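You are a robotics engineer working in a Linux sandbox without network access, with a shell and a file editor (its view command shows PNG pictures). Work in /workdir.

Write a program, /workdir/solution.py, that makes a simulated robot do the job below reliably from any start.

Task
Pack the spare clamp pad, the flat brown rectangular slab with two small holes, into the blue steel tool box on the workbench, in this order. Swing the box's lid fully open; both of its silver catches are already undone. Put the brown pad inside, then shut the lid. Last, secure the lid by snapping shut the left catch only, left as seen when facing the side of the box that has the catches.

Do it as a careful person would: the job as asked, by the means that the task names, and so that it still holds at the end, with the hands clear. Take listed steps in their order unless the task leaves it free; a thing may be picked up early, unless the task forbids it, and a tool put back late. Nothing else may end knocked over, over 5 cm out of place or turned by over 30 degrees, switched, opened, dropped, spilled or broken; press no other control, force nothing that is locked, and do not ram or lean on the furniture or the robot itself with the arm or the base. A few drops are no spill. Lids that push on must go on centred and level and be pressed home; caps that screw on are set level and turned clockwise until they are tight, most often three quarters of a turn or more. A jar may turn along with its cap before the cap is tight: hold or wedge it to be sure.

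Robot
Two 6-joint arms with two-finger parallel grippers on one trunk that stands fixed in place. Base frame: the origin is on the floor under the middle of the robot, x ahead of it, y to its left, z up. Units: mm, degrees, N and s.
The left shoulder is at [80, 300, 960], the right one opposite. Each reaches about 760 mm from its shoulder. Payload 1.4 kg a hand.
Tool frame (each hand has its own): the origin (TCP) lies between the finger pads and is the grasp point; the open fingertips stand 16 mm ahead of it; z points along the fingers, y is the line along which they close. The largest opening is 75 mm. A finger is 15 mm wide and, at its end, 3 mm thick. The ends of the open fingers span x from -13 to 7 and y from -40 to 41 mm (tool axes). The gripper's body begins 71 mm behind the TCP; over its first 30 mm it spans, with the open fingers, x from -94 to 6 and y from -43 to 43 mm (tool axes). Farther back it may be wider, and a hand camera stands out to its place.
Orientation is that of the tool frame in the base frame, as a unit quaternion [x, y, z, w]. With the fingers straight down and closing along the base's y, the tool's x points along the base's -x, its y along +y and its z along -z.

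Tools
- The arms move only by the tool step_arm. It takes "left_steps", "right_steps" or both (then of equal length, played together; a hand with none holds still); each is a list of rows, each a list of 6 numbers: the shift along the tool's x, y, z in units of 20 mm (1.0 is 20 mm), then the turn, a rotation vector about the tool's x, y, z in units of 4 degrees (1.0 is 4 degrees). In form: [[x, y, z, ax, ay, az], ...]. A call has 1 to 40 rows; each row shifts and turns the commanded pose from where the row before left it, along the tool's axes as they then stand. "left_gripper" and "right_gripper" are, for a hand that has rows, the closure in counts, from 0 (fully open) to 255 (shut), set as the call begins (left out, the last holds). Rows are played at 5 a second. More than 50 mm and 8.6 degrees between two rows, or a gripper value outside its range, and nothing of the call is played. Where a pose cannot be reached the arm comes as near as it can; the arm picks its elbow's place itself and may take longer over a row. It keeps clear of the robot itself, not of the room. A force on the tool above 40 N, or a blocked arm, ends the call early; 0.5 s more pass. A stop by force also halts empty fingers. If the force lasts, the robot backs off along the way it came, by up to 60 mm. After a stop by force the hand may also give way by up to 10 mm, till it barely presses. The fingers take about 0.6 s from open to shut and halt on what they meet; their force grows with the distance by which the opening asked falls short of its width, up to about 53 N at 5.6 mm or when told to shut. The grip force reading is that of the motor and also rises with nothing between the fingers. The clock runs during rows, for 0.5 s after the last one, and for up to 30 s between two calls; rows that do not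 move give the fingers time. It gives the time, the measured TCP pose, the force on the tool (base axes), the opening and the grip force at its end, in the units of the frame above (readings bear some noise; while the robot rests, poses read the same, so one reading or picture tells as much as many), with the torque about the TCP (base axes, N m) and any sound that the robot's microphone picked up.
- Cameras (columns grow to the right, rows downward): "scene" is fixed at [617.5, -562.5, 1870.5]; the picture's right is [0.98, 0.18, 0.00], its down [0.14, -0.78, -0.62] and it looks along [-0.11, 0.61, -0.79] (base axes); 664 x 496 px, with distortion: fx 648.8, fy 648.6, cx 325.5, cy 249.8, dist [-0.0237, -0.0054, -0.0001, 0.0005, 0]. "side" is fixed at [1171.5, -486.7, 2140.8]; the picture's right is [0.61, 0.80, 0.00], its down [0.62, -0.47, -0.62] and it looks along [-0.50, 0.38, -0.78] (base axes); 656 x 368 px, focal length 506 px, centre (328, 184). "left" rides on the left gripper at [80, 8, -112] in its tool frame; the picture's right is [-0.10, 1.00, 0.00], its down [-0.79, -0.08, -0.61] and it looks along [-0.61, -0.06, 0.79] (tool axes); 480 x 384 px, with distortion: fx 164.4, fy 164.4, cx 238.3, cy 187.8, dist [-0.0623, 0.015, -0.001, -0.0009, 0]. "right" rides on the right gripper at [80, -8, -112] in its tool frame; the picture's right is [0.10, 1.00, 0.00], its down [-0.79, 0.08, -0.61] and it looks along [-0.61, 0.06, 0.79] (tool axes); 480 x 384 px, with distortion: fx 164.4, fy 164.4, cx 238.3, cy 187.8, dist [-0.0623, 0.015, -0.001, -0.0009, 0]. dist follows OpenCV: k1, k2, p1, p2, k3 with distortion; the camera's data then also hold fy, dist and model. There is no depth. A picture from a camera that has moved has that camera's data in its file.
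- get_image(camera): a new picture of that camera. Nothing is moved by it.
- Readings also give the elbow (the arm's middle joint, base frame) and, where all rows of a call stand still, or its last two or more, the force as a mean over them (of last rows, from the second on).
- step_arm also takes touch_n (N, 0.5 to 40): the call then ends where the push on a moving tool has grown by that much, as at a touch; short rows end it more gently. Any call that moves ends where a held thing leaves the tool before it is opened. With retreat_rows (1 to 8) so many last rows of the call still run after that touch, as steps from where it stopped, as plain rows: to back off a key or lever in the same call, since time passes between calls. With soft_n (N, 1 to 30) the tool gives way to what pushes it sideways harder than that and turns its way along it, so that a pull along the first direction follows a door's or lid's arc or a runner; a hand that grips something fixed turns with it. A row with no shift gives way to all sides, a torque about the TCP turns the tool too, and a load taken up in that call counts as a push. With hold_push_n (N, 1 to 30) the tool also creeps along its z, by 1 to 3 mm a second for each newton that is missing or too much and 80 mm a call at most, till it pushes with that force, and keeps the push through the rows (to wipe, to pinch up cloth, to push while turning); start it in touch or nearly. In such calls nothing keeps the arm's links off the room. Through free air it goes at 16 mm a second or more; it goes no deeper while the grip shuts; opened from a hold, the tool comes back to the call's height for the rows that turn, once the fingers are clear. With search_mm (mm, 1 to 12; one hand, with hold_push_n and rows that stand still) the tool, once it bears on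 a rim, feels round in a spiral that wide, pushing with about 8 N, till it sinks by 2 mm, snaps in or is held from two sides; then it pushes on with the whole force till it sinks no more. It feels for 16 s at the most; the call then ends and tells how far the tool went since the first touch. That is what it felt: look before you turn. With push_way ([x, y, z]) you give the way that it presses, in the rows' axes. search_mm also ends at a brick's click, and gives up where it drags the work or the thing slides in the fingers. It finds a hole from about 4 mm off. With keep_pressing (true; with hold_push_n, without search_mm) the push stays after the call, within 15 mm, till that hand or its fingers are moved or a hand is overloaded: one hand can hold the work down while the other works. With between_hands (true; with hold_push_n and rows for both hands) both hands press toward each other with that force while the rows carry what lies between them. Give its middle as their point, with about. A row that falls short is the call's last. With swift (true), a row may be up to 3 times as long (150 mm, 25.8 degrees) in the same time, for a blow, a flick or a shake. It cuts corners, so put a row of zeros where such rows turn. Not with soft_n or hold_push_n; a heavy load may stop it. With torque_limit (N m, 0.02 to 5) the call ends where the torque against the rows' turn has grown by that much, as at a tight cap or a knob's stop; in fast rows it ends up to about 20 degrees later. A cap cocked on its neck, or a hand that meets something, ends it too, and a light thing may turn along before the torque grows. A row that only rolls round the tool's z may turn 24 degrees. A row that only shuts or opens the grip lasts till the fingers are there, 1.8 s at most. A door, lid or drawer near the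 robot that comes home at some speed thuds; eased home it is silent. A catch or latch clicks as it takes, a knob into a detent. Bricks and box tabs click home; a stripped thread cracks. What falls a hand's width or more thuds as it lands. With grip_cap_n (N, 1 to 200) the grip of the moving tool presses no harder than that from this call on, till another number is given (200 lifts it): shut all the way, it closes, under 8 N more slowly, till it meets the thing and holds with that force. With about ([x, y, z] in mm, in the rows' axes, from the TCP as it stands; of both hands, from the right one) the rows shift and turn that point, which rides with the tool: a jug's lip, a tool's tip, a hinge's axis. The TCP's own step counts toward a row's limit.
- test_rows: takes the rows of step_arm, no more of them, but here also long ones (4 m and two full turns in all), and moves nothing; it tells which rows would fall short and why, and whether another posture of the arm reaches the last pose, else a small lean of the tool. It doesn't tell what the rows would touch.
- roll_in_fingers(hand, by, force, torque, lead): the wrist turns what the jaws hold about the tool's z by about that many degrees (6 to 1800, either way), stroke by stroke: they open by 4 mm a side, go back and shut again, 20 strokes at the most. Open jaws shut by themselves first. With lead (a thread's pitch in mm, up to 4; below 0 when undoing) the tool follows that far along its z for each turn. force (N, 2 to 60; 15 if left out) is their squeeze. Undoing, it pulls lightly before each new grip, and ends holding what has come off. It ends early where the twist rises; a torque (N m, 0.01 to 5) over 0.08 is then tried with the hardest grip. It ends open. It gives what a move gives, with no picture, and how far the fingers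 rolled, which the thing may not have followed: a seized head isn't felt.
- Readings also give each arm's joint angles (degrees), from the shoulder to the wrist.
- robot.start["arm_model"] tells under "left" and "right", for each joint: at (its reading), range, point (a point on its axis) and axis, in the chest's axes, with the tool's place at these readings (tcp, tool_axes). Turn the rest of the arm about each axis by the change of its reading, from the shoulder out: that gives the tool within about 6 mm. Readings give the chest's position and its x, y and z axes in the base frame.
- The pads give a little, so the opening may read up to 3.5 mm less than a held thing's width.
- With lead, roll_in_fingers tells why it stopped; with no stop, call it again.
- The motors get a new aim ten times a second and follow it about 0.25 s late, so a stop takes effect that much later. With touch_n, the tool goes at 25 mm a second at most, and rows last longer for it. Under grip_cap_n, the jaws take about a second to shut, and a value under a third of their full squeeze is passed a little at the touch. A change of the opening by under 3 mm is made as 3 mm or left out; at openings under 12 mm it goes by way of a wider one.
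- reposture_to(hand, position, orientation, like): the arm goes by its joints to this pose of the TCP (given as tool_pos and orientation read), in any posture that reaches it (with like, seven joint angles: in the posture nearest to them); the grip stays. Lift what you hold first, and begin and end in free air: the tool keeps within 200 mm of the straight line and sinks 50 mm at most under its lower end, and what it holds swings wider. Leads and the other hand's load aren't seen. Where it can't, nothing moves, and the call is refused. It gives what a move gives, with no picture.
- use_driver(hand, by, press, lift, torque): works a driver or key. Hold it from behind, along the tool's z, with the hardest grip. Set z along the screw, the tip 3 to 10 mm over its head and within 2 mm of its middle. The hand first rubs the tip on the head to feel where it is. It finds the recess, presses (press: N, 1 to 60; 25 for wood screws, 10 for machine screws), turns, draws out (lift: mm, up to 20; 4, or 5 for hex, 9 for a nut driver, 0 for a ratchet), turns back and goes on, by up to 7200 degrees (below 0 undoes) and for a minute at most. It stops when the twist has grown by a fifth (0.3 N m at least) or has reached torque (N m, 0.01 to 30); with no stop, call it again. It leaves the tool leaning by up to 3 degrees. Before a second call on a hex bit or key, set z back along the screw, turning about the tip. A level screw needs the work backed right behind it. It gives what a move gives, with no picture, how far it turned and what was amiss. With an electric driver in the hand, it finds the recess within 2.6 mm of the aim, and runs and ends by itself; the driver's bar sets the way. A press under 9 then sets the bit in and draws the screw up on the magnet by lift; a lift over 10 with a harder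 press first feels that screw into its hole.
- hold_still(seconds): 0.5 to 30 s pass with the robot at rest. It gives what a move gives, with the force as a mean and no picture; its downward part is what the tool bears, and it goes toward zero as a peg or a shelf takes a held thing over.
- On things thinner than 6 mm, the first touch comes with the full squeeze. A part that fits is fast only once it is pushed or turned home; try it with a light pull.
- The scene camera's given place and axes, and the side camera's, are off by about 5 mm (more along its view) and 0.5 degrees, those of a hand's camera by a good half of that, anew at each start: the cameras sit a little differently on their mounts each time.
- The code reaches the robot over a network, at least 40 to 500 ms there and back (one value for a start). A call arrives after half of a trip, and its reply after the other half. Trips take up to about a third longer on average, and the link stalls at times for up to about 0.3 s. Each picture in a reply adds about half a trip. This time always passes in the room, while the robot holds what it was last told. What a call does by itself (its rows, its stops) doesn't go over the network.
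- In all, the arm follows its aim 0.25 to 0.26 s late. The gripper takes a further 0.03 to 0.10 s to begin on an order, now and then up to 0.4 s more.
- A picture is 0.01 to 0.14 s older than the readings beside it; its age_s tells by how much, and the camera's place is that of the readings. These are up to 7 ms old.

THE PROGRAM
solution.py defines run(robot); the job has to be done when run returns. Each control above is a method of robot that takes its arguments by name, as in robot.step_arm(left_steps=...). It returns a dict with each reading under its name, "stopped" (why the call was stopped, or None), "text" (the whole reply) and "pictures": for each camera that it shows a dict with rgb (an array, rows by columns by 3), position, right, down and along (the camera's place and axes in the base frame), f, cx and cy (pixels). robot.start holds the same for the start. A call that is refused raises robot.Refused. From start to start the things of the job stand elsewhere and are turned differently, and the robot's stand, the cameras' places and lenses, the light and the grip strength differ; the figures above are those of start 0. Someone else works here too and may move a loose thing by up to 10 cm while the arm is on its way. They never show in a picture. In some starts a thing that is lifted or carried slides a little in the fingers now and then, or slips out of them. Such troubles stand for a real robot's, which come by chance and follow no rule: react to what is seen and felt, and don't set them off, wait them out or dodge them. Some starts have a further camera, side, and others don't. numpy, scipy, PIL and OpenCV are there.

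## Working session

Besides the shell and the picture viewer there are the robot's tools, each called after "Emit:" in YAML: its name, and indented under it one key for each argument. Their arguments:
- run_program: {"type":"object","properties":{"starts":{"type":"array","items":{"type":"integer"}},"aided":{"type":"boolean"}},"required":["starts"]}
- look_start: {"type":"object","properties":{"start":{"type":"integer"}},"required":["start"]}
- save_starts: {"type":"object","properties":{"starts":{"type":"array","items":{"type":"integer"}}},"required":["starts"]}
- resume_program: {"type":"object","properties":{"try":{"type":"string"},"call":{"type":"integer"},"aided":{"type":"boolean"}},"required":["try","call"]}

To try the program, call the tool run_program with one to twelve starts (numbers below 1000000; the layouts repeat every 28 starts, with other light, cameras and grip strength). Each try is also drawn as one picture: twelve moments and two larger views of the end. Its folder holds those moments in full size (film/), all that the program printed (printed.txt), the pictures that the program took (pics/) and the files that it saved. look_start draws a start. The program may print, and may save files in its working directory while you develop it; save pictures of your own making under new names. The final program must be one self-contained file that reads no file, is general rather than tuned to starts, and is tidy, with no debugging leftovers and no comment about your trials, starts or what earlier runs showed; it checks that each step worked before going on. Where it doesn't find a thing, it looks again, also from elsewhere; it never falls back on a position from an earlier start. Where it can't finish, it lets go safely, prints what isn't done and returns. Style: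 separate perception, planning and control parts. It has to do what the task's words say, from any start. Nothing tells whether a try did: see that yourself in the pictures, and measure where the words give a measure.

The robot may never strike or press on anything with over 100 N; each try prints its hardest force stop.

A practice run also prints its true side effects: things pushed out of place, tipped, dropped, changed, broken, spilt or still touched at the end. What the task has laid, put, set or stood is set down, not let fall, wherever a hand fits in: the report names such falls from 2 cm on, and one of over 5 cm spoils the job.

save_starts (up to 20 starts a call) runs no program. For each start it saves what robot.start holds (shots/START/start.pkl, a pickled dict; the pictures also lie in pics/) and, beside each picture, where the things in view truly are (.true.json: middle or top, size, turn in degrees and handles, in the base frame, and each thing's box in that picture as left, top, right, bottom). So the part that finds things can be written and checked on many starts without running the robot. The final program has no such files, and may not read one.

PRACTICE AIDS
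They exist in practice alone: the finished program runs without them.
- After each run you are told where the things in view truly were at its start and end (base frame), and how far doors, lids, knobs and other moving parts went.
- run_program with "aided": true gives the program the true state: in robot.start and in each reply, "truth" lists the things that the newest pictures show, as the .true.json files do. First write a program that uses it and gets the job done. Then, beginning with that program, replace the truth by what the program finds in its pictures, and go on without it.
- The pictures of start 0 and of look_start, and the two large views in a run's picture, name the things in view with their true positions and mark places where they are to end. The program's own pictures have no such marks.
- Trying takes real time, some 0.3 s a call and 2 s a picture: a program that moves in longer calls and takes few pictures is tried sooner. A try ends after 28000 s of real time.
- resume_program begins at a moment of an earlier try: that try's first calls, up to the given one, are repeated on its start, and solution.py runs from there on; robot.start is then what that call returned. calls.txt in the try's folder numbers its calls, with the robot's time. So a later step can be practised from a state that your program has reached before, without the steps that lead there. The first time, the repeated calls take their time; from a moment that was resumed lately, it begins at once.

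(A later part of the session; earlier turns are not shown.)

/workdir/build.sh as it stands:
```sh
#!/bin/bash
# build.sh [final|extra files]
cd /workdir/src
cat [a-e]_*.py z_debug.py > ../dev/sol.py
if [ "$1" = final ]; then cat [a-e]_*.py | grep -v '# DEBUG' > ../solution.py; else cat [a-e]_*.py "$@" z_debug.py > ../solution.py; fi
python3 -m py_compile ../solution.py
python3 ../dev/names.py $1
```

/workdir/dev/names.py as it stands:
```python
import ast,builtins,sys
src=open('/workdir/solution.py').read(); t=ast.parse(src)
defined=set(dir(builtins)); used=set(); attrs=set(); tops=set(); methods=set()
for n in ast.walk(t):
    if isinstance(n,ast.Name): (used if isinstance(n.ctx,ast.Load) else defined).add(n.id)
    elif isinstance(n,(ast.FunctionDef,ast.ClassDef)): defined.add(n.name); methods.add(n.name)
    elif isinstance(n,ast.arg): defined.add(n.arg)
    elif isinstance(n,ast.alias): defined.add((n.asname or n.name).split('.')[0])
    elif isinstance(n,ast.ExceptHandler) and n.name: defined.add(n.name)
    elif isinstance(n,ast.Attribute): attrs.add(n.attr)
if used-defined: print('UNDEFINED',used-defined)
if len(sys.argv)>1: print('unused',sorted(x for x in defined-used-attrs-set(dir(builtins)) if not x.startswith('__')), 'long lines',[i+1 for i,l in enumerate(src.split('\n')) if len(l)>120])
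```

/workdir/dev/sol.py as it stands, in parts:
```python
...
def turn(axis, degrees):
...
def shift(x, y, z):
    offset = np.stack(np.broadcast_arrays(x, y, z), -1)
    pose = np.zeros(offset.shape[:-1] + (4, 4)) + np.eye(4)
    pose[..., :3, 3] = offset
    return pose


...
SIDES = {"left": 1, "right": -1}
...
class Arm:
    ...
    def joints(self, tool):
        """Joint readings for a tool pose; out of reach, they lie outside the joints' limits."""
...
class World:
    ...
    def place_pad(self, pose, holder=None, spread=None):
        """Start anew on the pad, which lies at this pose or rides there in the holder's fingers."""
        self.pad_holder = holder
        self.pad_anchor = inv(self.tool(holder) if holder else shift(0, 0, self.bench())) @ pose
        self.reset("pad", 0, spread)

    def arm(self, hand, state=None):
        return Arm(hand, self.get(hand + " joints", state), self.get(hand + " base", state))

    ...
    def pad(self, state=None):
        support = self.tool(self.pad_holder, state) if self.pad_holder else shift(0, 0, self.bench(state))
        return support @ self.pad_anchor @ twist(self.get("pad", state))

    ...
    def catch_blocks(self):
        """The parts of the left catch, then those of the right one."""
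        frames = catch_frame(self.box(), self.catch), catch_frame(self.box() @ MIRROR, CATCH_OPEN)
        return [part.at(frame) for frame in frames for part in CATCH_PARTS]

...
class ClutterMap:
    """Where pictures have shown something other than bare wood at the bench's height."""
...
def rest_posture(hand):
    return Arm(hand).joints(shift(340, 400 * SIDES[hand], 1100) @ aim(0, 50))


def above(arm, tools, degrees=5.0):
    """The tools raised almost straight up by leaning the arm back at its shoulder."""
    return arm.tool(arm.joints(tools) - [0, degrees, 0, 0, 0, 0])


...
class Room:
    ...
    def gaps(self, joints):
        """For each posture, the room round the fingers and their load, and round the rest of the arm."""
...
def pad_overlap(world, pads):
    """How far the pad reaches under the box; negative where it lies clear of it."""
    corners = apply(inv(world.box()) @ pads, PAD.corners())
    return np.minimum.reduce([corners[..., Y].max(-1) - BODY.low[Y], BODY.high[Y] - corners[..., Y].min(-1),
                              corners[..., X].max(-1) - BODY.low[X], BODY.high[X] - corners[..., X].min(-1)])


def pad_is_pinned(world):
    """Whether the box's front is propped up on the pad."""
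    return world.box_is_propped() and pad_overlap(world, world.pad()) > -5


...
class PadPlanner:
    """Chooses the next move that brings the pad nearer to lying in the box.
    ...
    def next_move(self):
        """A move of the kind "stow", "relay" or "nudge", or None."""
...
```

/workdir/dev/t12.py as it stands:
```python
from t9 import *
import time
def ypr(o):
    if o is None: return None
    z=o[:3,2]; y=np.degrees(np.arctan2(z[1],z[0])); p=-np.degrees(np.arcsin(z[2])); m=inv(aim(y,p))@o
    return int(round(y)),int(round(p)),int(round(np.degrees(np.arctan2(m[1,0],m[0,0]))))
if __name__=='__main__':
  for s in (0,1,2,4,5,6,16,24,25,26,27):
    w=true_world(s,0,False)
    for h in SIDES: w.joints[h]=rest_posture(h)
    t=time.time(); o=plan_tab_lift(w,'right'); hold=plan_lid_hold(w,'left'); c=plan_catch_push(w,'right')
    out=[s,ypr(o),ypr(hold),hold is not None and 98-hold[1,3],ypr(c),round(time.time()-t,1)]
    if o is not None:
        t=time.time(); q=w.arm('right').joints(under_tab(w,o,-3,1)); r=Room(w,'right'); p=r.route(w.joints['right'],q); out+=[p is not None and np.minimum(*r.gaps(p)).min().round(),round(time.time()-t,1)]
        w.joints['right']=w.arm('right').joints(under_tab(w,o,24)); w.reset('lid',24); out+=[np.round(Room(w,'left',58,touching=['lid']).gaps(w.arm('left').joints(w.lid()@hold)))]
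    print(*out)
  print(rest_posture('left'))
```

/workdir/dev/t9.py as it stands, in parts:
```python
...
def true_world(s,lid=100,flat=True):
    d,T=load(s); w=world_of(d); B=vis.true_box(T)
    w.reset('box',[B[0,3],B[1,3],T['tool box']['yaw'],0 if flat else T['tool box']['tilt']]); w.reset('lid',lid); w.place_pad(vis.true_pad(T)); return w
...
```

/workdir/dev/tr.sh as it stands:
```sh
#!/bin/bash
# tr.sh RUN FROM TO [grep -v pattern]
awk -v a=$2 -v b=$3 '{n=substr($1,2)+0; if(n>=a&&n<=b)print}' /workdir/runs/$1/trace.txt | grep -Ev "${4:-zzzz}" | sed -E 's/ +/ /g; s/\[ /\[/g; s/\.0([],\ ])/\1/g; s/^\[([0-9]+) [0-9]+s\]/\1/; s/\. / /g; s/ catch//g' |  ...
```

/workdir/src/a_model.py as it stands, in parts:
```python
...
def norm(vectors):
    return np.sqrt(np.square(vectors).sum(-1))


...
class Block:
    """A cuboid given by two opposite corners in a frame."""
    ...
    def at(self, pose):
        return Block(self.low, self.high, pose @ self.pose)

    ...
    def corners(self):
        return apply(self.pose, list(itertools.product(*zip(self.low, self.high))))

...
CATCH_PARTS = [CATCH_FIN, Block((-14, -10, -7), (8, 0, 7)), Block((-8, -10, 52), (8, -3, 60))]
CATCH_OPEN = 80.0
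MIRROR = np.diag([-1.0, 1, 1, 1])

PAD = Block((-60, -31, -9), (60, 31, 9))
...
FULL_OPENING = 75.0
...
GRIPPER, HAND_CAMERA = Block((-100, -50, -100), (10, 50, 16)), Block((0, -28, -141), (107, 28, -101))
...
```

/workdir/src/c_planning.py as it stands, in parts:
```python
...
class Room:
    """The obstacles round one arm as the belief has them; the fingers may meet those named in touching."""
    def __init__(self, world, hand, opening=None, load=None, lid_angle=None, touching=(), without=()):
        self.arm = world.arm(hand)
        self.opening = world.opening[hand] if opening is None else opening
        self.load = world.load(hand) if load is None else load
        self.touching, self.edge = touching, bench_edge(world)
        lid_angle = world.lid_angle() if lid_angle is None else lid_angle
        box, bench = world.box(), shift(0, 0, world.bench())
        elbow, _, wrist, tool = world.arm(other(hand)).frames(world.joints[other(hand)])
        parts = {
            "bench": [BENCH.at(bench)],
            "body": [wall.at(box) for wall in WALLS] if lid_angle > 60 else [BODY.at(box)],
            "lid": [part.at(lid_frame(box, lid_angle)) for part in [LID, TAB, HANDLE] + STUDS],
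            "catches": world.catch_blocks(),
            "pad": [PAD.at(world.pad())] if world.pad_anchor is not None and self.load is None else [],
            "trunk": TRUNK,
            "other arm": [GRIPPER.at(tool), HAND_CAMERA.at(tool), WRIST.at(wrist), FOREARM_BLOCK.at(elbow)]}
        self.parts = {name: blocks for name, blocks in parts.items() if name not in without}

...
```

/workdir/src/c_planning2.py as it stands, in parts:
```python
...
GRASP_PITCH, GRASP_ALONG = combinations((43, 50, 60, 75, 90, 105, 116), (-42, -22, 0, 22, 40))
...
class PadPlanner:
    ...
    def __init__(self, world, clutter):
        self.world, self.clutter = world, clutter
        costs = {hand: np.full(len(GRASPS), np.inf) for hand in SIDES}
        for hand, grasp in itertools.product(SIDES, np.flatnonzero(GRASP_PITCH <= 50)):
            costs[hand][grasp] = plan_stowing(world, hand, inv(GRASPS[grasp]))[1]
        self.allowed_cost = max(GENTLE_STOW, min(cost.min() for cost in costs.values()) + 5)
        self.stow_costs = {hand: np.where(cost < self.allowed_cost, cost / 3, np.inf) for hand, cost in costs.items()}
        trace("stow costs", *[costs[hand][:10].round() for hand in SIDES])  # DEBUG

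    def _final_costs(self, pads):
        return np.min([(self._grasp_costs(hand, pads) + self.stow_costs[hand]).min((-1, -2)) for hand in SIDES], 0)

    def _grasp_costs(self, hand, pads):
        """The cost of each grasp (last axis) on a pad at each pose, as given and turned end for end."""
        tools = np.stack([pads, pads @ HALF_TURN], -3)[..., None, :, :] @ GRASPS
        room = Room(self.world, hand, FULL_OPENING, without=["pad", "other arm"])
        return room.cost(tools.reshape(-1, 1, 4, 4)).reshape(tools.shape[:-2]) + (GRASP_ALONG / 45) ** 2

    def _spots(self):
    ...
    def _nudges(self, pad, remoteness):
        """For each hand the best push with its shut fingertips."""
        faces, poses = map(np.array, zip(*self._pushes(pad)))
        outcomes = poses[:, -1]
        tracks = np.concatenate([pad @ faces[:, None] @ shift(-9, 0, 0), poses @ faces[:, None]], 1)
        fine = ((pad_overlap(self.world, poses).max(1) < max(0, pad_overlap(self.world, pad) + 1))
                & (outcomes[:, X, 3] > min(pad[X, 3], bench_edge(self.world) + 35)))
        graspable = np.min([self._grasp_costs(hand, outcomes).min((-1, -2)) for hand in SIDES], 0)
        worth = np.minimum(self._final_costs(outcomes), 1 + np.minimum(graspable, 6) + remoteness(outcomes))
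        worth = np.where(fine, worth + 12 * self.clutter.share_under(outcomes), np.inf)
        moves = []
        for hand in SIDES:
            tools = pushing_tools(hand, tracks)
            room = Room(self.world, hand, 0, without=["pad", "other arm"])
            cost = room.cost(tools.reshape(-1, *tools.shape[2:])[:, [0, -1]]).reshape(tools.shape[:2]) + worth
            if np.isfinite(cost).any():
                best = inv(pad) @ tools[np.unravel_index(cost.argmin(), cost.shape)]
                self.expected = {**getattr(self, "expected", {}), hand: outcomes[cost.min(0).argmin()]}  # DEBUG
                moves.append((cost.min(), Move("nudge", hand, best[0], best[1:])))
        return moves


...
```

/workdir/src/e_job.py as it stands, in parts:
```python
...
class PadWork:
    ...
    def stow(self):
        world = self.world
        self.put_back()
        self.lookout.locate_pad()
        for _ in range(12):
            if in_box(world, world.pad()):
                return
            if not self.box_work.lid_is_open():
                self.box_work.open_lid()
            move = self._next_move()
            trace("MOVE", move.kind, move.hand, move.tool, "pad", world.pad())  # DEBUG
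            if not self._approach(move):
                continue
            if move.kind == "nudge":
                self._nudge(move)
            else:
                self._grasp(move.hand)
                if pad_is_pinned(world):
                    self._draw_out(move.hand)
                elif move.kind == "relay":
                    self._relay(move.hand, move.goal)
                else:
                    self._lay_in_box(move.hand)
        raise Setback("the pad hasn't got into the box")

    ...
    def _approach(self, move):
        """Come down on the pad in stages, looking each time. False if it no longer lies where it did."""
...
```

```bash
cd /workdir && python3 - <<'EOF'
def sub(path, old, new, n=1):
    s = open(path).read()
    assert s.count(old) == n, (path, old, s.count(old))
    open(path, 'w').write(s.replace(old, new))
sub('src/a_model.py', "CATCH_OPEN = 80.0\n", "CATCH_OPEN = 80.0\nUNDER_CATCH = Block((-176, -125, 0), (-115, -95, 80))  # box frame; a hand can't come down into this space\n")
sub('src/c_planning.py', '''"catches": world.catch_blocks(),''', '''"catches": world.catch_blocks() + [UNDER_CATCH.at(box), UNDER_CATCH.at(box @ MIRROR)],''')
f='src/c_planning2.py'
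sub(f, '''        self.world, self.clutter = world, clutter
''', '''        self.world, self.clutter, self.failed_tools = world, clutter, []
''')
sub(f, '''    def _final_costs(self, pads):
''', '''    def _reach_costs(self, hand, opening, tools):
        """The cost of each row of tool poses; one that begins where a hand has failed to get is a last resort."""
        cost = Room(self.world, hand, opening, without=["pad", "other arm"]).cost(tools)
        for failed in self.failed_tools:
            cost += 10 * (norm(GRIPPER.at(tools[:, 0]).corners() - GRIPPER.at(failed).corners()).max(-1) < 25)
        return cost

    def _final_costs(self, pads):
''')
sub(f, '''        room = Room(self.world, hand, FULL_OPENING, without=["pad", "other arm"])
        return room.cost(tools.reshape(-1, 1, 4, 4)).reshape(tools.shape[:-2]) + (GRASP_ALONG / 45) ** 2
''', '''        cost = self._reach_costs(hand, FULL_OPENING, tools.reshape(-1, 1, 4, 4))
        return cost.reshape(tools.shape[:-2]) + (GRASP_ALONG / 45) ** 2
''')
sub(f, '''            room = Room(self.world, hand, 0, without=["pad", "other arm"])
            cost = room.cost(tools.reshape(-1, *tools.shape[2:])[:, [0, -1]]).reshape(tools.shape[:2]) + worth
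''', '''            ends = tools[:, :, [0, -1]].reshape(-1, 2, 4, 4)
            cost = self._reach_costs(hand, 0, ends).reshape(tools.shape[:2]) + worth
''')
sub('src/e_job.py', '''            if not self._approach(move):
                continue
''', '''            try:
                if not self._approach(move):
                    continue
            except Setback:
                self.planner.failed_tools.append(world.pad() @ move.tool)
                raise
''')
EOF
./build.sh; cat dev/t13.py; nproc
```

```text
from t12 import *
def show(P): return (*(P[:2,3]).round().astype(int).tolist(),int((np.degrees(np.arctan2(P[1,0],P[0,0]))+90)%180-90))
def simulate(w,pl):
    out=[]
    for k in range(6):
        m=pl.next_move()
        if m is None: out+=['NONE']; break
        out+=['>',m[0],m[1][0]]
        if m[0]!='nudge':
            g=np.argmin(np.minimum(np.abs(GRASPS-m.tool).sum((1,2)),np.abs(HALF_TURN@GRASPS-m.tool).sum((1,2)))); out+=[GRASP_PITCH[g],GRASP_ALONG[g]]
        if m[0]=='stow': break
        w.place_pad(m.goal if m[0]=='relay' else pl.expected[m.hand])
        out+=[show(w.pad())]
    return out
if __name__=='__main__':
  cache={}
  for s in map(int,sys.argv[1:]):
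    w=true_world(s,100,False); t=time.time()
    for h in SIDES: w.joints[h]=rest_posture(h)
    key=tuple((w.get('box')/5).round()); c=''
    if key not in cache: cache[key]=PadPlanner(w,ClutterMap()); c=' '.join(LINES[-1].split('costs')[1].replace('.','').split())
    pl=cache[key]; pl.world=w; t1=time.time()-t
    print(s,show(w.pad()),*simulate(w,pl),'|',c,round(t1),round(time.time()-t),flush=True)
2
```

```bash
cd /workdir/dev && grep -n -A14 "def true_world" t*.py | cut -c1-220 | head -20; cat > t23.py <<'EOF'
from t13 import *
rng=np.random.default_rng(int(sys.argv[1]))
for s in map(int,sys.argv[2:]):
    w=true_world(s,100,False)
    for h in SIDES:
        w.joints[h]=rest_posture(h)
        w.mean[w.index[h+' joints']]=rng.normal(0,[.5,.5,.6,2,2,2.5]); w.mean[w.index[h+' base']]=rng.normal(0,[5,5,4,.3,.4,.05])
    w.place_pad(shift(*rng.normal(0,1.5,2),0)@w.pad()@turn(Z,rng.normal(0,.5)))
    pl=PadPlanner(w,ClutterMap()); out=[]
    for k in range(6):
        m=pl.next_move()
        if m is None: out+=['NONE']; break
        tools=[w.pad()@m.tool]+([m.goal@m.tool] if m.kind=='relay' else [w.pad()@m.goal[-1]] if m.kind=='nudge' else [])
        room=Room(w,m.hand,0 if m.kind=='nudge' else 75,without=['pad','other arm','bench']); room.parts['catches']=w.catch_blocks()
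        P=np.array([above(room.arm,t,d) for t in tools for d in np.arange(0,9.1,.5)])
        out+=[m.kind+'.'+m.hand[0],int(np.minimum(*room.gaps(room.arm.joints(P))).min())]
        if m.kind!='nudge' and pad_is_pinned(w):
            w.place_pad(shift(0,-pad_overlap(w,w.pad())-30,0)@w.pad()); w.mean[w.index['box'][3]]=0; out+=['(draw)']; pl=PadPlanner(w,ClutterMap()); continue
        if m.kind=='stow': break
        w.place_pad(m.goal if m.kind=='relay' else pl.expected[m.hand])
    print(s,*out,end=' | ',flush=True)
EOF
export OMP_NUM_THREADS=1; (timeout 560 python3 t23.py 1 $(seq 0 27) > /tmp/a.txt 2>&1 &) ; timeout 560 python3 t23.py 2 1 1 1 1 1 1 1 1 1 1 24 24 24 24 24 24 9 9 9 23 23 23 6 6 6 4 4 4 > /tmp/b.txt 2>&1; sleep 5; cat /tmp/a.txt; echo; echo; cat /tmp/b.txt
```

```text
t9.py:4:def true_world(s,lid=100,flat=True):
t9.py-5-    d,T=load(s); w=world_of(d); B=vis.true_box(T)
t9.py-6-    w.reset('box',[B[0,3],B[1,3],T['tool box']['yaw'],0 if flat else T['tool box']['tilt']]); w.reset('lid',lid); w.place_pad(vis.true_pad(T)); return w
t9.py-7-NF=len(finger_balls(70))
t9.py-8-if __name__=='__main__':
t9.py-9-  pitches=np.arange(40,121,5.)
t9.py-10-  seen={}
t9.py-11-  for s in range(int(sys.argv[1]),int(sys.argv[2])):
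t9.py-12-    w=true_world(s); out=[s,w.get('box')[:2].round().astype(int),w.pad()[:2,3].astype(int)]
t9.py-13-    for h in SIDES:
t9.py-14-        room=Room(w,h,75); ok=[]
t9.py-15-        for p in pitches:
t9.py-16-            al,hd=combinations([-35,0,35],[0,180])
t9.py-17-            z=3+15*np.sin(np.radians(p))+7.4*abs(np.cos(np.radians(p)))-9
t9.py-18-            G=w.pad()@turn(Z,hd)@shift(al,0,z)@aim(0,p); q=room.arm.joints(G); good=joint_slack(q)>3
0 stow.r 25 | 1 nudge.r 5 stow.l 42 | 2 relay.r 38 stow.l 40 | 3 stow.r 68 | 4 stow.l 15 (draw) stow.l 21 | 5 relay.r 15 stow.l 40 | 6 relay.r 23 (draw) stow.r 9 | 7 stow.r 107 | 8 relay.r 43 stow.l 43 | 9 stow.r 3 | 10 stow.r 43 | 11 relay.r 34 stow.l 19 | 12 stow.r 117 | 13 relay.r 40 stow.l 39 | 14 stow.r 120 | 15 stow.r 85 | 16 stow.r 56 | 17 relay.r 44 stow.l 31 | 18 relay.r 44 stow.l 43 | 19 stow.r 8 | 20 stow.r 68 | 21 relay.r 56 stow.l 56 | 22 stow.r 67 | 23 relay.r 16 stow.l 25 | 24 nudge.r 49 stow.r 5 (draw) stow.r 28 | 25 relay.r 40 stow.l 26 | 26 stow.r 24 | 27 nudge.r 103 stow.l 55 | 

1 nudge.r 4 stow.l 43 | 1 nudge.r 5 stow.l 44 | 1 nudge.r 5 stow.l 43 | 1 nudge.r 13 stow.l 9 | 1 nudge.r 15 stow.l 10 | 1 nudge.r 15 stow.l 11 | 1 nudge.r 6 stow.l 44 | 1 nudge.r 5 stow.l 43 | 1 nudge.r 5 stow.l 43 | 1 nudge.r 8 stow.l 46 | 24 nudge.r 33 nudge.r 30 stow.r 20 (draw) stow.r 43 | 24 nudge.r 45 nudge.r 30 stow.r 20 (draw) stow.r 43 | 24 nudge.r 43 nudge.r 29 stow.r 19 (draw) stow.r 57 | 24 nudge.r 32 nudge.r 29 stow.r 19 (draw) stow.r 43 | 24 nudge.r 33 nudge.r 32 stow.r 22 (draw) stow.r 43 | 24 nudge.r 46 nudge.r 32 stow.r 22 (draw) stow.r 44 | 9 stow.r 38 | 9 stow.r 19 | 9 stow.r 36 | 23 relay.r 14 stow.l 25 | 23 relay.r 19 stow.l 39 | 23 relay.r 17 stow.l 43 | 6 relay.r 23 (draw) stow.r 9 | 6 relay.r 24 (draw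) stow.r 10 | 6 stow.r 25 (draw) stow.r 9 | 4 stow.l 17 (draw) stow.l 22 | 4 stow.l 16 (draw) stow.l 21 | 4 stow.l 17 (draw) relay.r 26 stow.l 36 | 
```

```bash
cd /workdir && ./build.sh && wc -l solution.py && ls src dev | head -80
```

```text
2014 solution.py
dev:
calib.pkl
common.py
final_a.py
final_b.py
kin.py
names.py
p1.py
p2.py
probe_head.py
rep.sh
replay.py
show.py
show2.py
sol.py
sum.sh
t1.py
t10.py
t11.py
t12.py
t13.py
t14.py
t15.py
t16.py
t17.py
t18.py
t19.py
t2.py
t20.py
t21.py
t22.py
t23.py
t3.py
t4.py
t5.py
t6.py
t7.py
t8.py
t9.py
tr.sh
vis.py
x_miss.py

src:
a_model.py
b_perception.py
c_planning.py
c_planning2.py
d_control.py
e_job.py
p3.py
p4.py
p5.py
p6.py
z_debug.py
```

Emit:
run_program:
  starts: [616001,840001,840009,840024]

```text
start 616001: the program ran to its end; ended at 325 s after 135 calls; force stops 0; side effects: none; picture: runs/029_start616001/film.png
truly, at the start (base frame, mm): tool box lid middle [655.0, 238.0, 1051.0], turned to -0.0 degrees (shut 0.0, open 100.0); spare clamp pad middle [559.0, 79.0, 909.0], turned 152.0 degrees; tool box middle [655.0, 241.0, 962.0], turned 0.0 degrees; tool box left catch middle [514.0, 135.0, 984.0], turned to 80.0 degrees (shut 0.0, open 80.0); washer middle [540.0, -230.0, 901.0], turned -90.0 degrees; washer middle [540.0, -195.0, 901.0], turned -90.0 degrees; washer middle [540.0, -160.0, 901.0], turned -90.0 degrees; washer middle [575.0, -195.0, 901.0], turned -90.0 degrees; washer middle [575.0, -160.0, 901.0], turned -90.0 degrees; measuring jug middle [700.0, -320.0, 972.0], turned 110.0 degrees; bolt middle [720.0, -160.0, 909.0], turned -98.0 degrees; right workbench drawer middle [648.0, -49.0, 778.0], slid to 0.0 (shut 0.0, open 415.0); bolt middle [752.0,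 -160.0, 909.0], turned -92.0 degrees; bolt middle [784.0, -160.0, 909.0], turned -86.0 degrees; bolt middle [816.0, -160.0, 909.0], turned -80.0 degrees
truly, at the end (base frame, mm): tool box lid middle [656.0, 239.0, 1051.0], turned to -0.0 degrees (shut 0.0, open 100.0); spare clamp pad middle [664.0, 247.0, 912.0], turned 179.0 degrees; tool box middle [656.0, 242.0, 962.0], turned 0.0 degrees; tool box left catch middle [535.0, 136.0, 1019.0], turned to 0.0 degrees (shut 0.0, open 80.0); washer middle [540.0, -230.0, 901.0], turned -90.0 degrees; washer middle [540.0, -195.0, 901.0], turned -90.0 degrees; washer middle [575.0, -195.0, 901.0], turned -90.0 degrees; washer middle [540.0, -160.0, 901.0], turned -90.0 degrees; washer middle [575.0, -160.0, 901.0], turned -90.0 degrees; measuring jug middle [700.0, -320.0, 972.0], turned 110.0 degrees; marker pen middle [670.0, 600.0, 909.0], turned -82.0 degrees
truly, parts that move: tool box lid turns from 0 (shut) to 100 (open) degrees: -0 at the start, -0 to 100 on the way, -0 at the end; tool box left catch turns from 0 (shut) to 80 (open) degrees: 80 at the start, -0 to 80 on the way, 0 at the end; right workbench drawer slides from 0 (shut) to 415 (open) mm: 0 at the start, 0 to 0 on the way, 0 at the end; tool box right catch turns from 0 (shut) to 80 (open) degrees: 80 at the start, 80 to 80 on the way, 80 at the end
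Done.

start 840001: the program ran to its end; ended at 352 s after 140 calls; force stops 0; side effects: none; picture: runs/029_start840001/film.png
truly, at the start (base frame, mm): tool box lid middle [655.0, 238.0, 1051.0], turned to -0.0 degrees (shut 0.0, open 100.0); spare clamp pad middle [559.0, 79.0, 909.0], turned 152.0 degrees; tool box middle [655.0, 241.0, 962.0], turned 0.0 degrees; tool box left catch middle [514.0, 135.0, 984.0], turned to 80.0 degrees (shut 0.0, open 80.0); washer middle [540.0, -195.0, 901.0], turned -90.0 degrees; washer middle [540.0, -160.0, 901.0], turned -90.0 degrees; washer middle [575.0, -195.0, 901.0], turned -90.0 degrees; washer middle [575.0, -160.0, 901.0], turned -90.0 degrees; measuring jug middle [700.0, -320.0, 972.0], turned 110.0 degrees; bolt middle [720.0, -160.0, 909.0], turned -98.0 degrees; right workbench drawer middle [648.0, -49.0, 778.0], slid to 0.0 (shut 0.0, open 415.0); bolt middle [752.0, -160.0, 909.0], turned -92.0 degrees; bolt middle [784.0, -160.0, 909.0], turned -86.0 degrees; bolt middle [816.0, -160.0, 909.0], turned -80.0 degrees
truly, at the end (base frame, mm): tool box lid middle [656.0, 239.0, 1051.0], turned to -0.0 degrees (shut 0.0, open 100.0); spare clamp pad middle [665.0, 243.0, 912.0], turned -165.0 degrees; tool box middle [656.0, 243.0, 962.0], turned 0.0 degrees; tool box left catch middle [536.0, 136.0, 1019.0], turned to 0.0 degrees (shut 0.0, open 80.0); washer middle [540.0, -230.0, 901.0], turned -90.0 degrees; washer middle [540.0, -195.0, 901.0], turned -90.0 degrees; washer middle [575.0, -195.0, 901.0], turned -90.0 degrees; washer middle [540.0, -160.0, 901.0], turned -90.0 degrees; washer middle [575.0, -160.0, 901.0], turned -90.0 degrees; measuring jug middle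 [700.0, -320.0, 972.0], turned 110.0 degrees; marker pen middle [670.0, 600.0, 909.0], turned -82.0 degrees
truly, parts that move: tool box lid turns from 0 (shut) to 100 (open) degrees: -0 at the start, -0 to 100 on the way, -0 at the end; tool box left catch turns from 0 (shut) to 80 (open) degrees: 80 at the start, -0 to 80 on the way, 0 at the end; right workbench drawer slides from 0 (shut) to 415 (open) mm: 0 at the start, 0 to 0 on the way, 0 at the end; tool box right catch turns from 0 (shut) to 80 (open) degrees: 80 at the start, 80 to 80 on the way, 80 at the end
Done.

start 840009: the program ran to its end; ended at 293 s after 117 calls; force stops 0; side effects: none; picture: runs/029_start840009/film.png
truly, at the start (base frame, mm): tool box lid middle [655.0, 38.0, 1051.0], turned to -0.0 degrees (shut 0.0, open 100.0); spare clamp pad middle [518.0, -153.0, 909.0], turned -113.0 degrees; tool box middle [655.0, 41.0, 962.0], turned 0.0 degrees; tool box left catch middle [514.0, -65.0, 984.0], turned to 80.0 degrees (shut 0.0, open 80.0); washer middle [540.0, -360.0, 901.0], turned -90.0 degrees; washer middle [540.0, -395.0, 901.0], turned -90.0 degrees; washer middle [575.0, -360.0, 901.0], turned -90.0 degrees; washer middle [540.0, -430.0, 901.0], turned -90.0 degrees; washer middle [575.0, -395.0, 901.0], turned -90.0 degrees; right workbench drawer middle [648.0, -249.0, 778.0], slid to 0.0 (shut 0.0, open 415.0); marker pen middle [670.0, 400.0, 909.0], turned -82.0 degrees; left workbench drawer middle [648.0, 409.0, 778.0], slid to 0.0 (shut 0.0, open 415.0); bolt middle [720.0, -360.0, 909.0], turned -98.0 degrees; bolt middle [752.0, -360.0, 909.0], turned -92.0 degrees; sponge middle [780.0, 280.0, 916.0]; measuring jug middle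 [700.0, -520.0, 972.0], turned 110.0 degrees
truly, at the end (base frame, mm): tool box lid middle [655.0, 38.0, 1051.0], turned to -0.0 degrees (shut 0.0, open 100.0); spare clamp pad middle [605.0, 26.0, 912.0], turned -161.0 degrees; tool box middle [655.0, 41.0, 962.0], turned 0.0 degrees; tool box left catch middle [535.0, -65.0, 1019.0], turned to 0.0 degrees (shut 0.0, open 80.0); washer middle [540.0, -395.0, 901.0], turned -90.0 degrees; washer middle [540.0, -430.0, 901.0], turned -90.0 degrees; washer middle [540.0, -360.0, 901.0], turned -90.0 degrees; washer middle [575.0, -395.0, 901.0], turned -90.0 degrees; washer middle [575.0, -360.0, 901.0], turned -90.0 degrees; marker pen middle [670.0, 400.0, 909.0], turned -82.0 degrees; measuring jug middle [700.0, -520.0, 972.0], turned 110.0 degrees; bolt middle [720.0, -360.0, 909.0], turned -98.0 degrees; left workbench drawer middle [648.0, 409.0, 778.0], slid to 0.0 (shut 0.0, open 415.0)
truly, parts that move: tool box lid turns from 0 (shut) to 100 (open) degrees: -0 at the start, -0 to 100 on the way, -0 at the end; tool box left catch turns from 0 (shut) to 80 (open) degrees: 80 at the start, -0 to 80 on the way, 0 at the end; right workbench drawer slides from 0 (shut) to 415 (open) mm: 0 at the start, 0 to 0 on the way, 0 at the end; left workbench drawer slides from 0 (shut) to 415 (open) mm: 0 at the start, 0 to 0 on the way, 0 at the end; parts scale tare button slides from 0 (shut) to 2 (open) mm: -0 at the start, -0 to -0 on the way, -0 at the end; tool box right catch turns from 0 (shut) to 80 (open) degrees: 80 at the start, 80 to 80 on the way, 80 at the end
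Done.

start 840024: the program ran to its end; ended at 432 s after 192 calls; force stops 0; side effects: none; picture: runs/029_start840024/film.png
truly, at the start (base frame, mm): tool box lid middle [655.0, 6.0, 1061.0], turned to -0.0 degrees (shut 0.0, open 100.0); spare clamp pad middle [539.0, -120.0, 909.0], turned -164.0 degrees; tool box middle [655.0, 0.0, 972.0], turned -1.0 degrees; tool box left catch middle [512.0, -100.0, 1005.0], turned to 79.8 degrees (shut 0.0, open 80.0); washer middle [540.0, -410.0, 901.0], turned -90.0 degrees; washer middle [540.0, -445.0, 901.0], turned -90.0 degrees; washer middle [575.0, -410.0, 901.0], turned -90.0 degrees; washer middle [575.0, -445.0, 901.0], turned -90.0 degrees; washer middle [540.0, -480.0, 901.0], turned -90.0 degrees; right workbench drawer middle [648.0, -299.0, 778.0], slid to 0.0 (shut 0.0, open 415.0); marker pen middle [670.0, 350.0, 909.0], turned -82.0 degrees; left workbench drawer middle [648.0, 359.0, 778.0], slid to 0.0 (shut 0.0, open 415.0); parts scale tare button middle [574.0, 575.0, 919.0], slid to -0.0 (shut 0.0, open 2.0); bolt middle [720.0, -410.0, 909.0], turned -98.0 degrees; bolt middle [752.0, -410.0, 909.0], turned -92.0 degrees; sponge middle [780.0, 230.0, 916.0]
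truly, at the end (base frame, mm): tool box lid middle [655.0, -11.0, 1051.0], turned to -0.0 degrees (shut 0.0, open 100.0); spare clamp pad middle [649.0, 3.0, 912.0], turned -159.0 degrees; tool box middle [655.0, -7.0, 962.0], turned -1.0 degrees; tool box left catch middle [532.0, -111.0, 1019.0], turned to 0.0 degrees (shut 0.0, open 80.0); washer middle [540.0, -410.0, 901.0], turned -90.0 degrees; washer middle [540.0, -445.0, 901.0], turned -90.0 degrees; washer middle [540.0, -480.0, 901.0], turned -90.0 degrees; washer middle [575.0, -410.0, 901.0], turned -90.0 degrees; washer middle [575.0, -445.0, 901.0], turned -90.0 degrees; parts scale tare button middle [574.0, 575.0, 919.0], slid to -0.0 (shut 0.0, open 2.0); marker pen middle [670.0, 350.0, 909.0], turned -82.0 degrees; measuring jug middle [700.0, -570.0, 972.0], turned 110.0 degrees; bolt middle [720.0, -410.0, 909.0], turned -98.0 degrees; parts scale middle [660.0, 630.0, 909.0], turned -90.0 degrees; left workbench drawer middle [648.0, 359.0, 778.0], slid to 0.0 (shut 0.0, open 415.0)
truly, parts that move: tool box lid turns from 0 (shut) to 100 (open) degrees: -0 at the start, -0 to 100 on the way, -0 at the end; tool box left catch turns from 0 (shut) to 80 (open) degrees: 79.8 at the start, -0 to 80 on the way, 0 at the end; right workbench drawer slides from 0 (shut) to 415 (open) mm: 0 at the start, 0 to 0 on the way, 0 at the end; left workbench drawer slides from 0 (shut) to 415 (open) mm: 0 at the start, 0 to 0 on the way, 0 at the end; parts scale tare button slides from 0 (shut) to 2 (open) mm: -0 at the start, -0 to -0 on the way, -0 at the end; tool box right catch turns from 0 (shut) to 80 (open) degrees: 80 at the start, 80 to 80 on the way, 80 at the end
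Done.
```

```bash
cd /workdir && cat dev/rep.sh; ./dev/rep.sh 029; for d in runs/029_*; do echo $d; grep -i "setback\|stopped\|thud\|not done" $d/printed.txt | head -20; done
```

```text
#!/bin/bash
# one short report per try of a run
for d in /workdir/runs/$1_*; do r=$(basename $d); echo "== $r"
/workdir/dev/tr.sh $r 0 9999 | grep -E "NOTE|SETBACK|release|MOVE" | sed -E 's/ \[-?[0-9].*pad \[([^ ]+ [^ ]+) [^ ]+ ([^ ]+).*/ \1 \2/; s/; the commanded.*//' | cut -c1-110 | tr '\n' '|'; echo
grep -E "\] catch " $d/trace.txt | sed -E 's/^\[[0-9]+ [0-9]+s\] //' | tr '\n' '|'; grep cpu $d/trace.txt
done
== 029_start616001
38 MOVE nudge right 558.1 78.7 152.1|57 MOVE stow left 508.3 14.9 157.8|77 release 1.73 1.47|
catch right 2.00 0.48 4958|[135 325s] cpu 28.57
== 029_start840001
38 MOVE nudge right 554.5 79.6 152|59 MOVE stow left 506 17.9 156.8|81 release -0.07 1.67|
catch right 2.00 0.44 4950|[140 352s] cpu 27.78
== 029_start840009
36 MOVE stow right 519.6 -153.8 66.9|56 release 0.74 3.22|
catch right -4.00 0.37 5026|[117 293s] cpu 27.00
== 029_start840024
43 MOVE nudge right 536.4 -119.9 15.7|56 MOVE nudge right 557.3 -132.4 34.1|71 MOVE stow right 598.3 -140.1 70.2|87 release 1.21 0.00|108 MOVE stow right 598.1 -195.6 71.5|128 release 2.09 4.48|162 NOTE None ['heard: thud']|
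catch right -2.00 0.78 6563|[192 432s] cpu 46.87
runs/029_start616001
runs/029_start840001
runs/029_start840009
runs/029_start840024
```

View /workdir/runs/029_start616001/film.png

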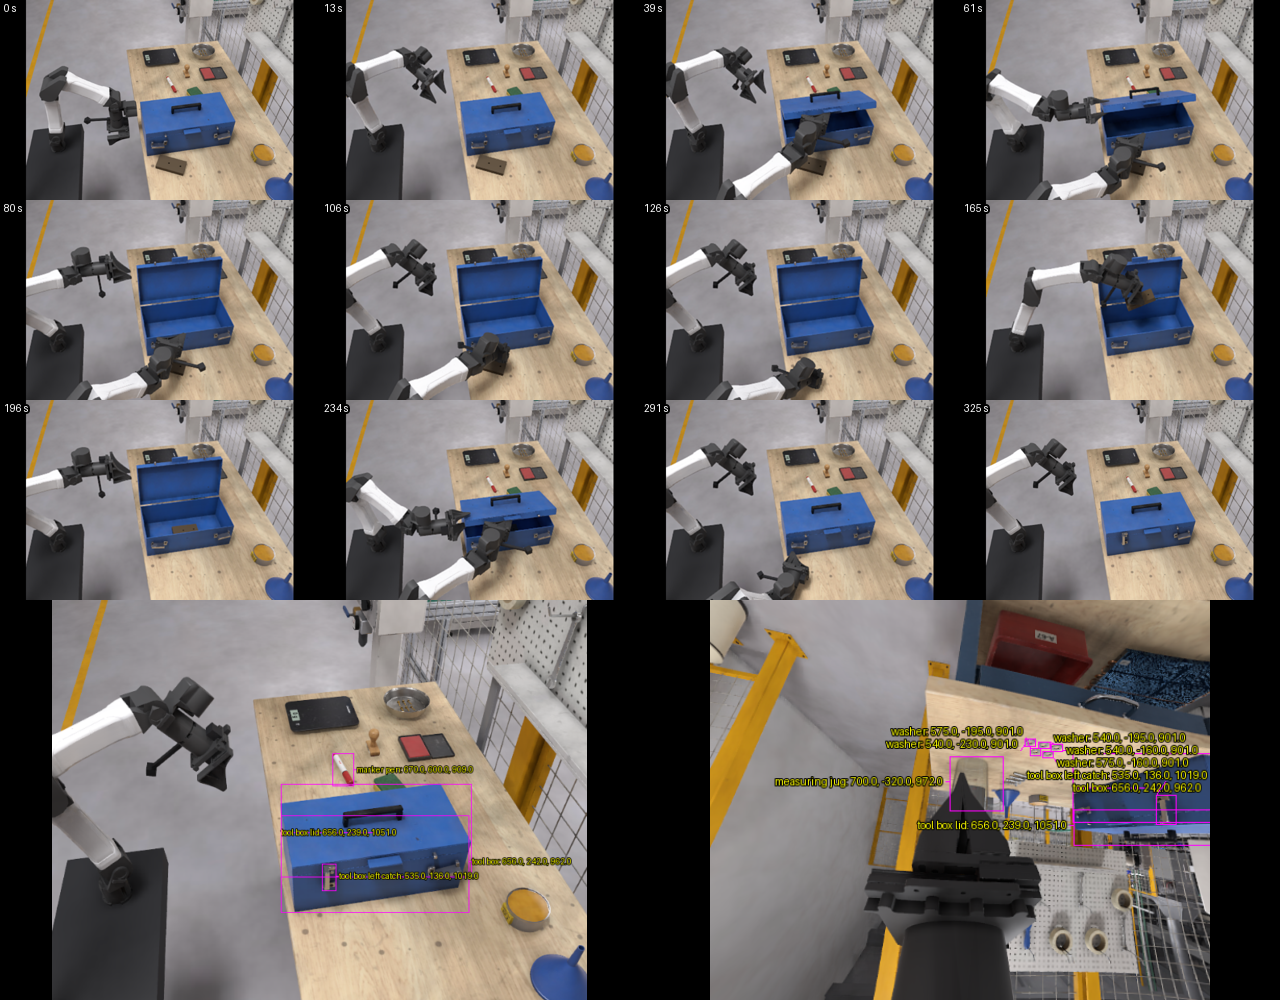

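```bash
cd /workdir && ./build.sh final; grep -c "trace\|DEBUG" solution.py; grep -n "truth\|open(" solution.py | head; wc -l solution.py; cp solution.py dev/final_c.py; python -m py_compile solution.py && echo ok; md5sum solution.py
```

```text
unused ['_', 'run'] long lines []
0
1665:    def _swing_open(self):
1686:    def lid_is_open(self):
1690:        if not self.lid_is_open():
1691:            self._swing_open()
1693:        if not self.lid_is_open():
1754:            if not self.box_work.lid_is_open():
1950 solution.py
ok
41c5c6f445111743dfc0bfc303394883  solution.py
```

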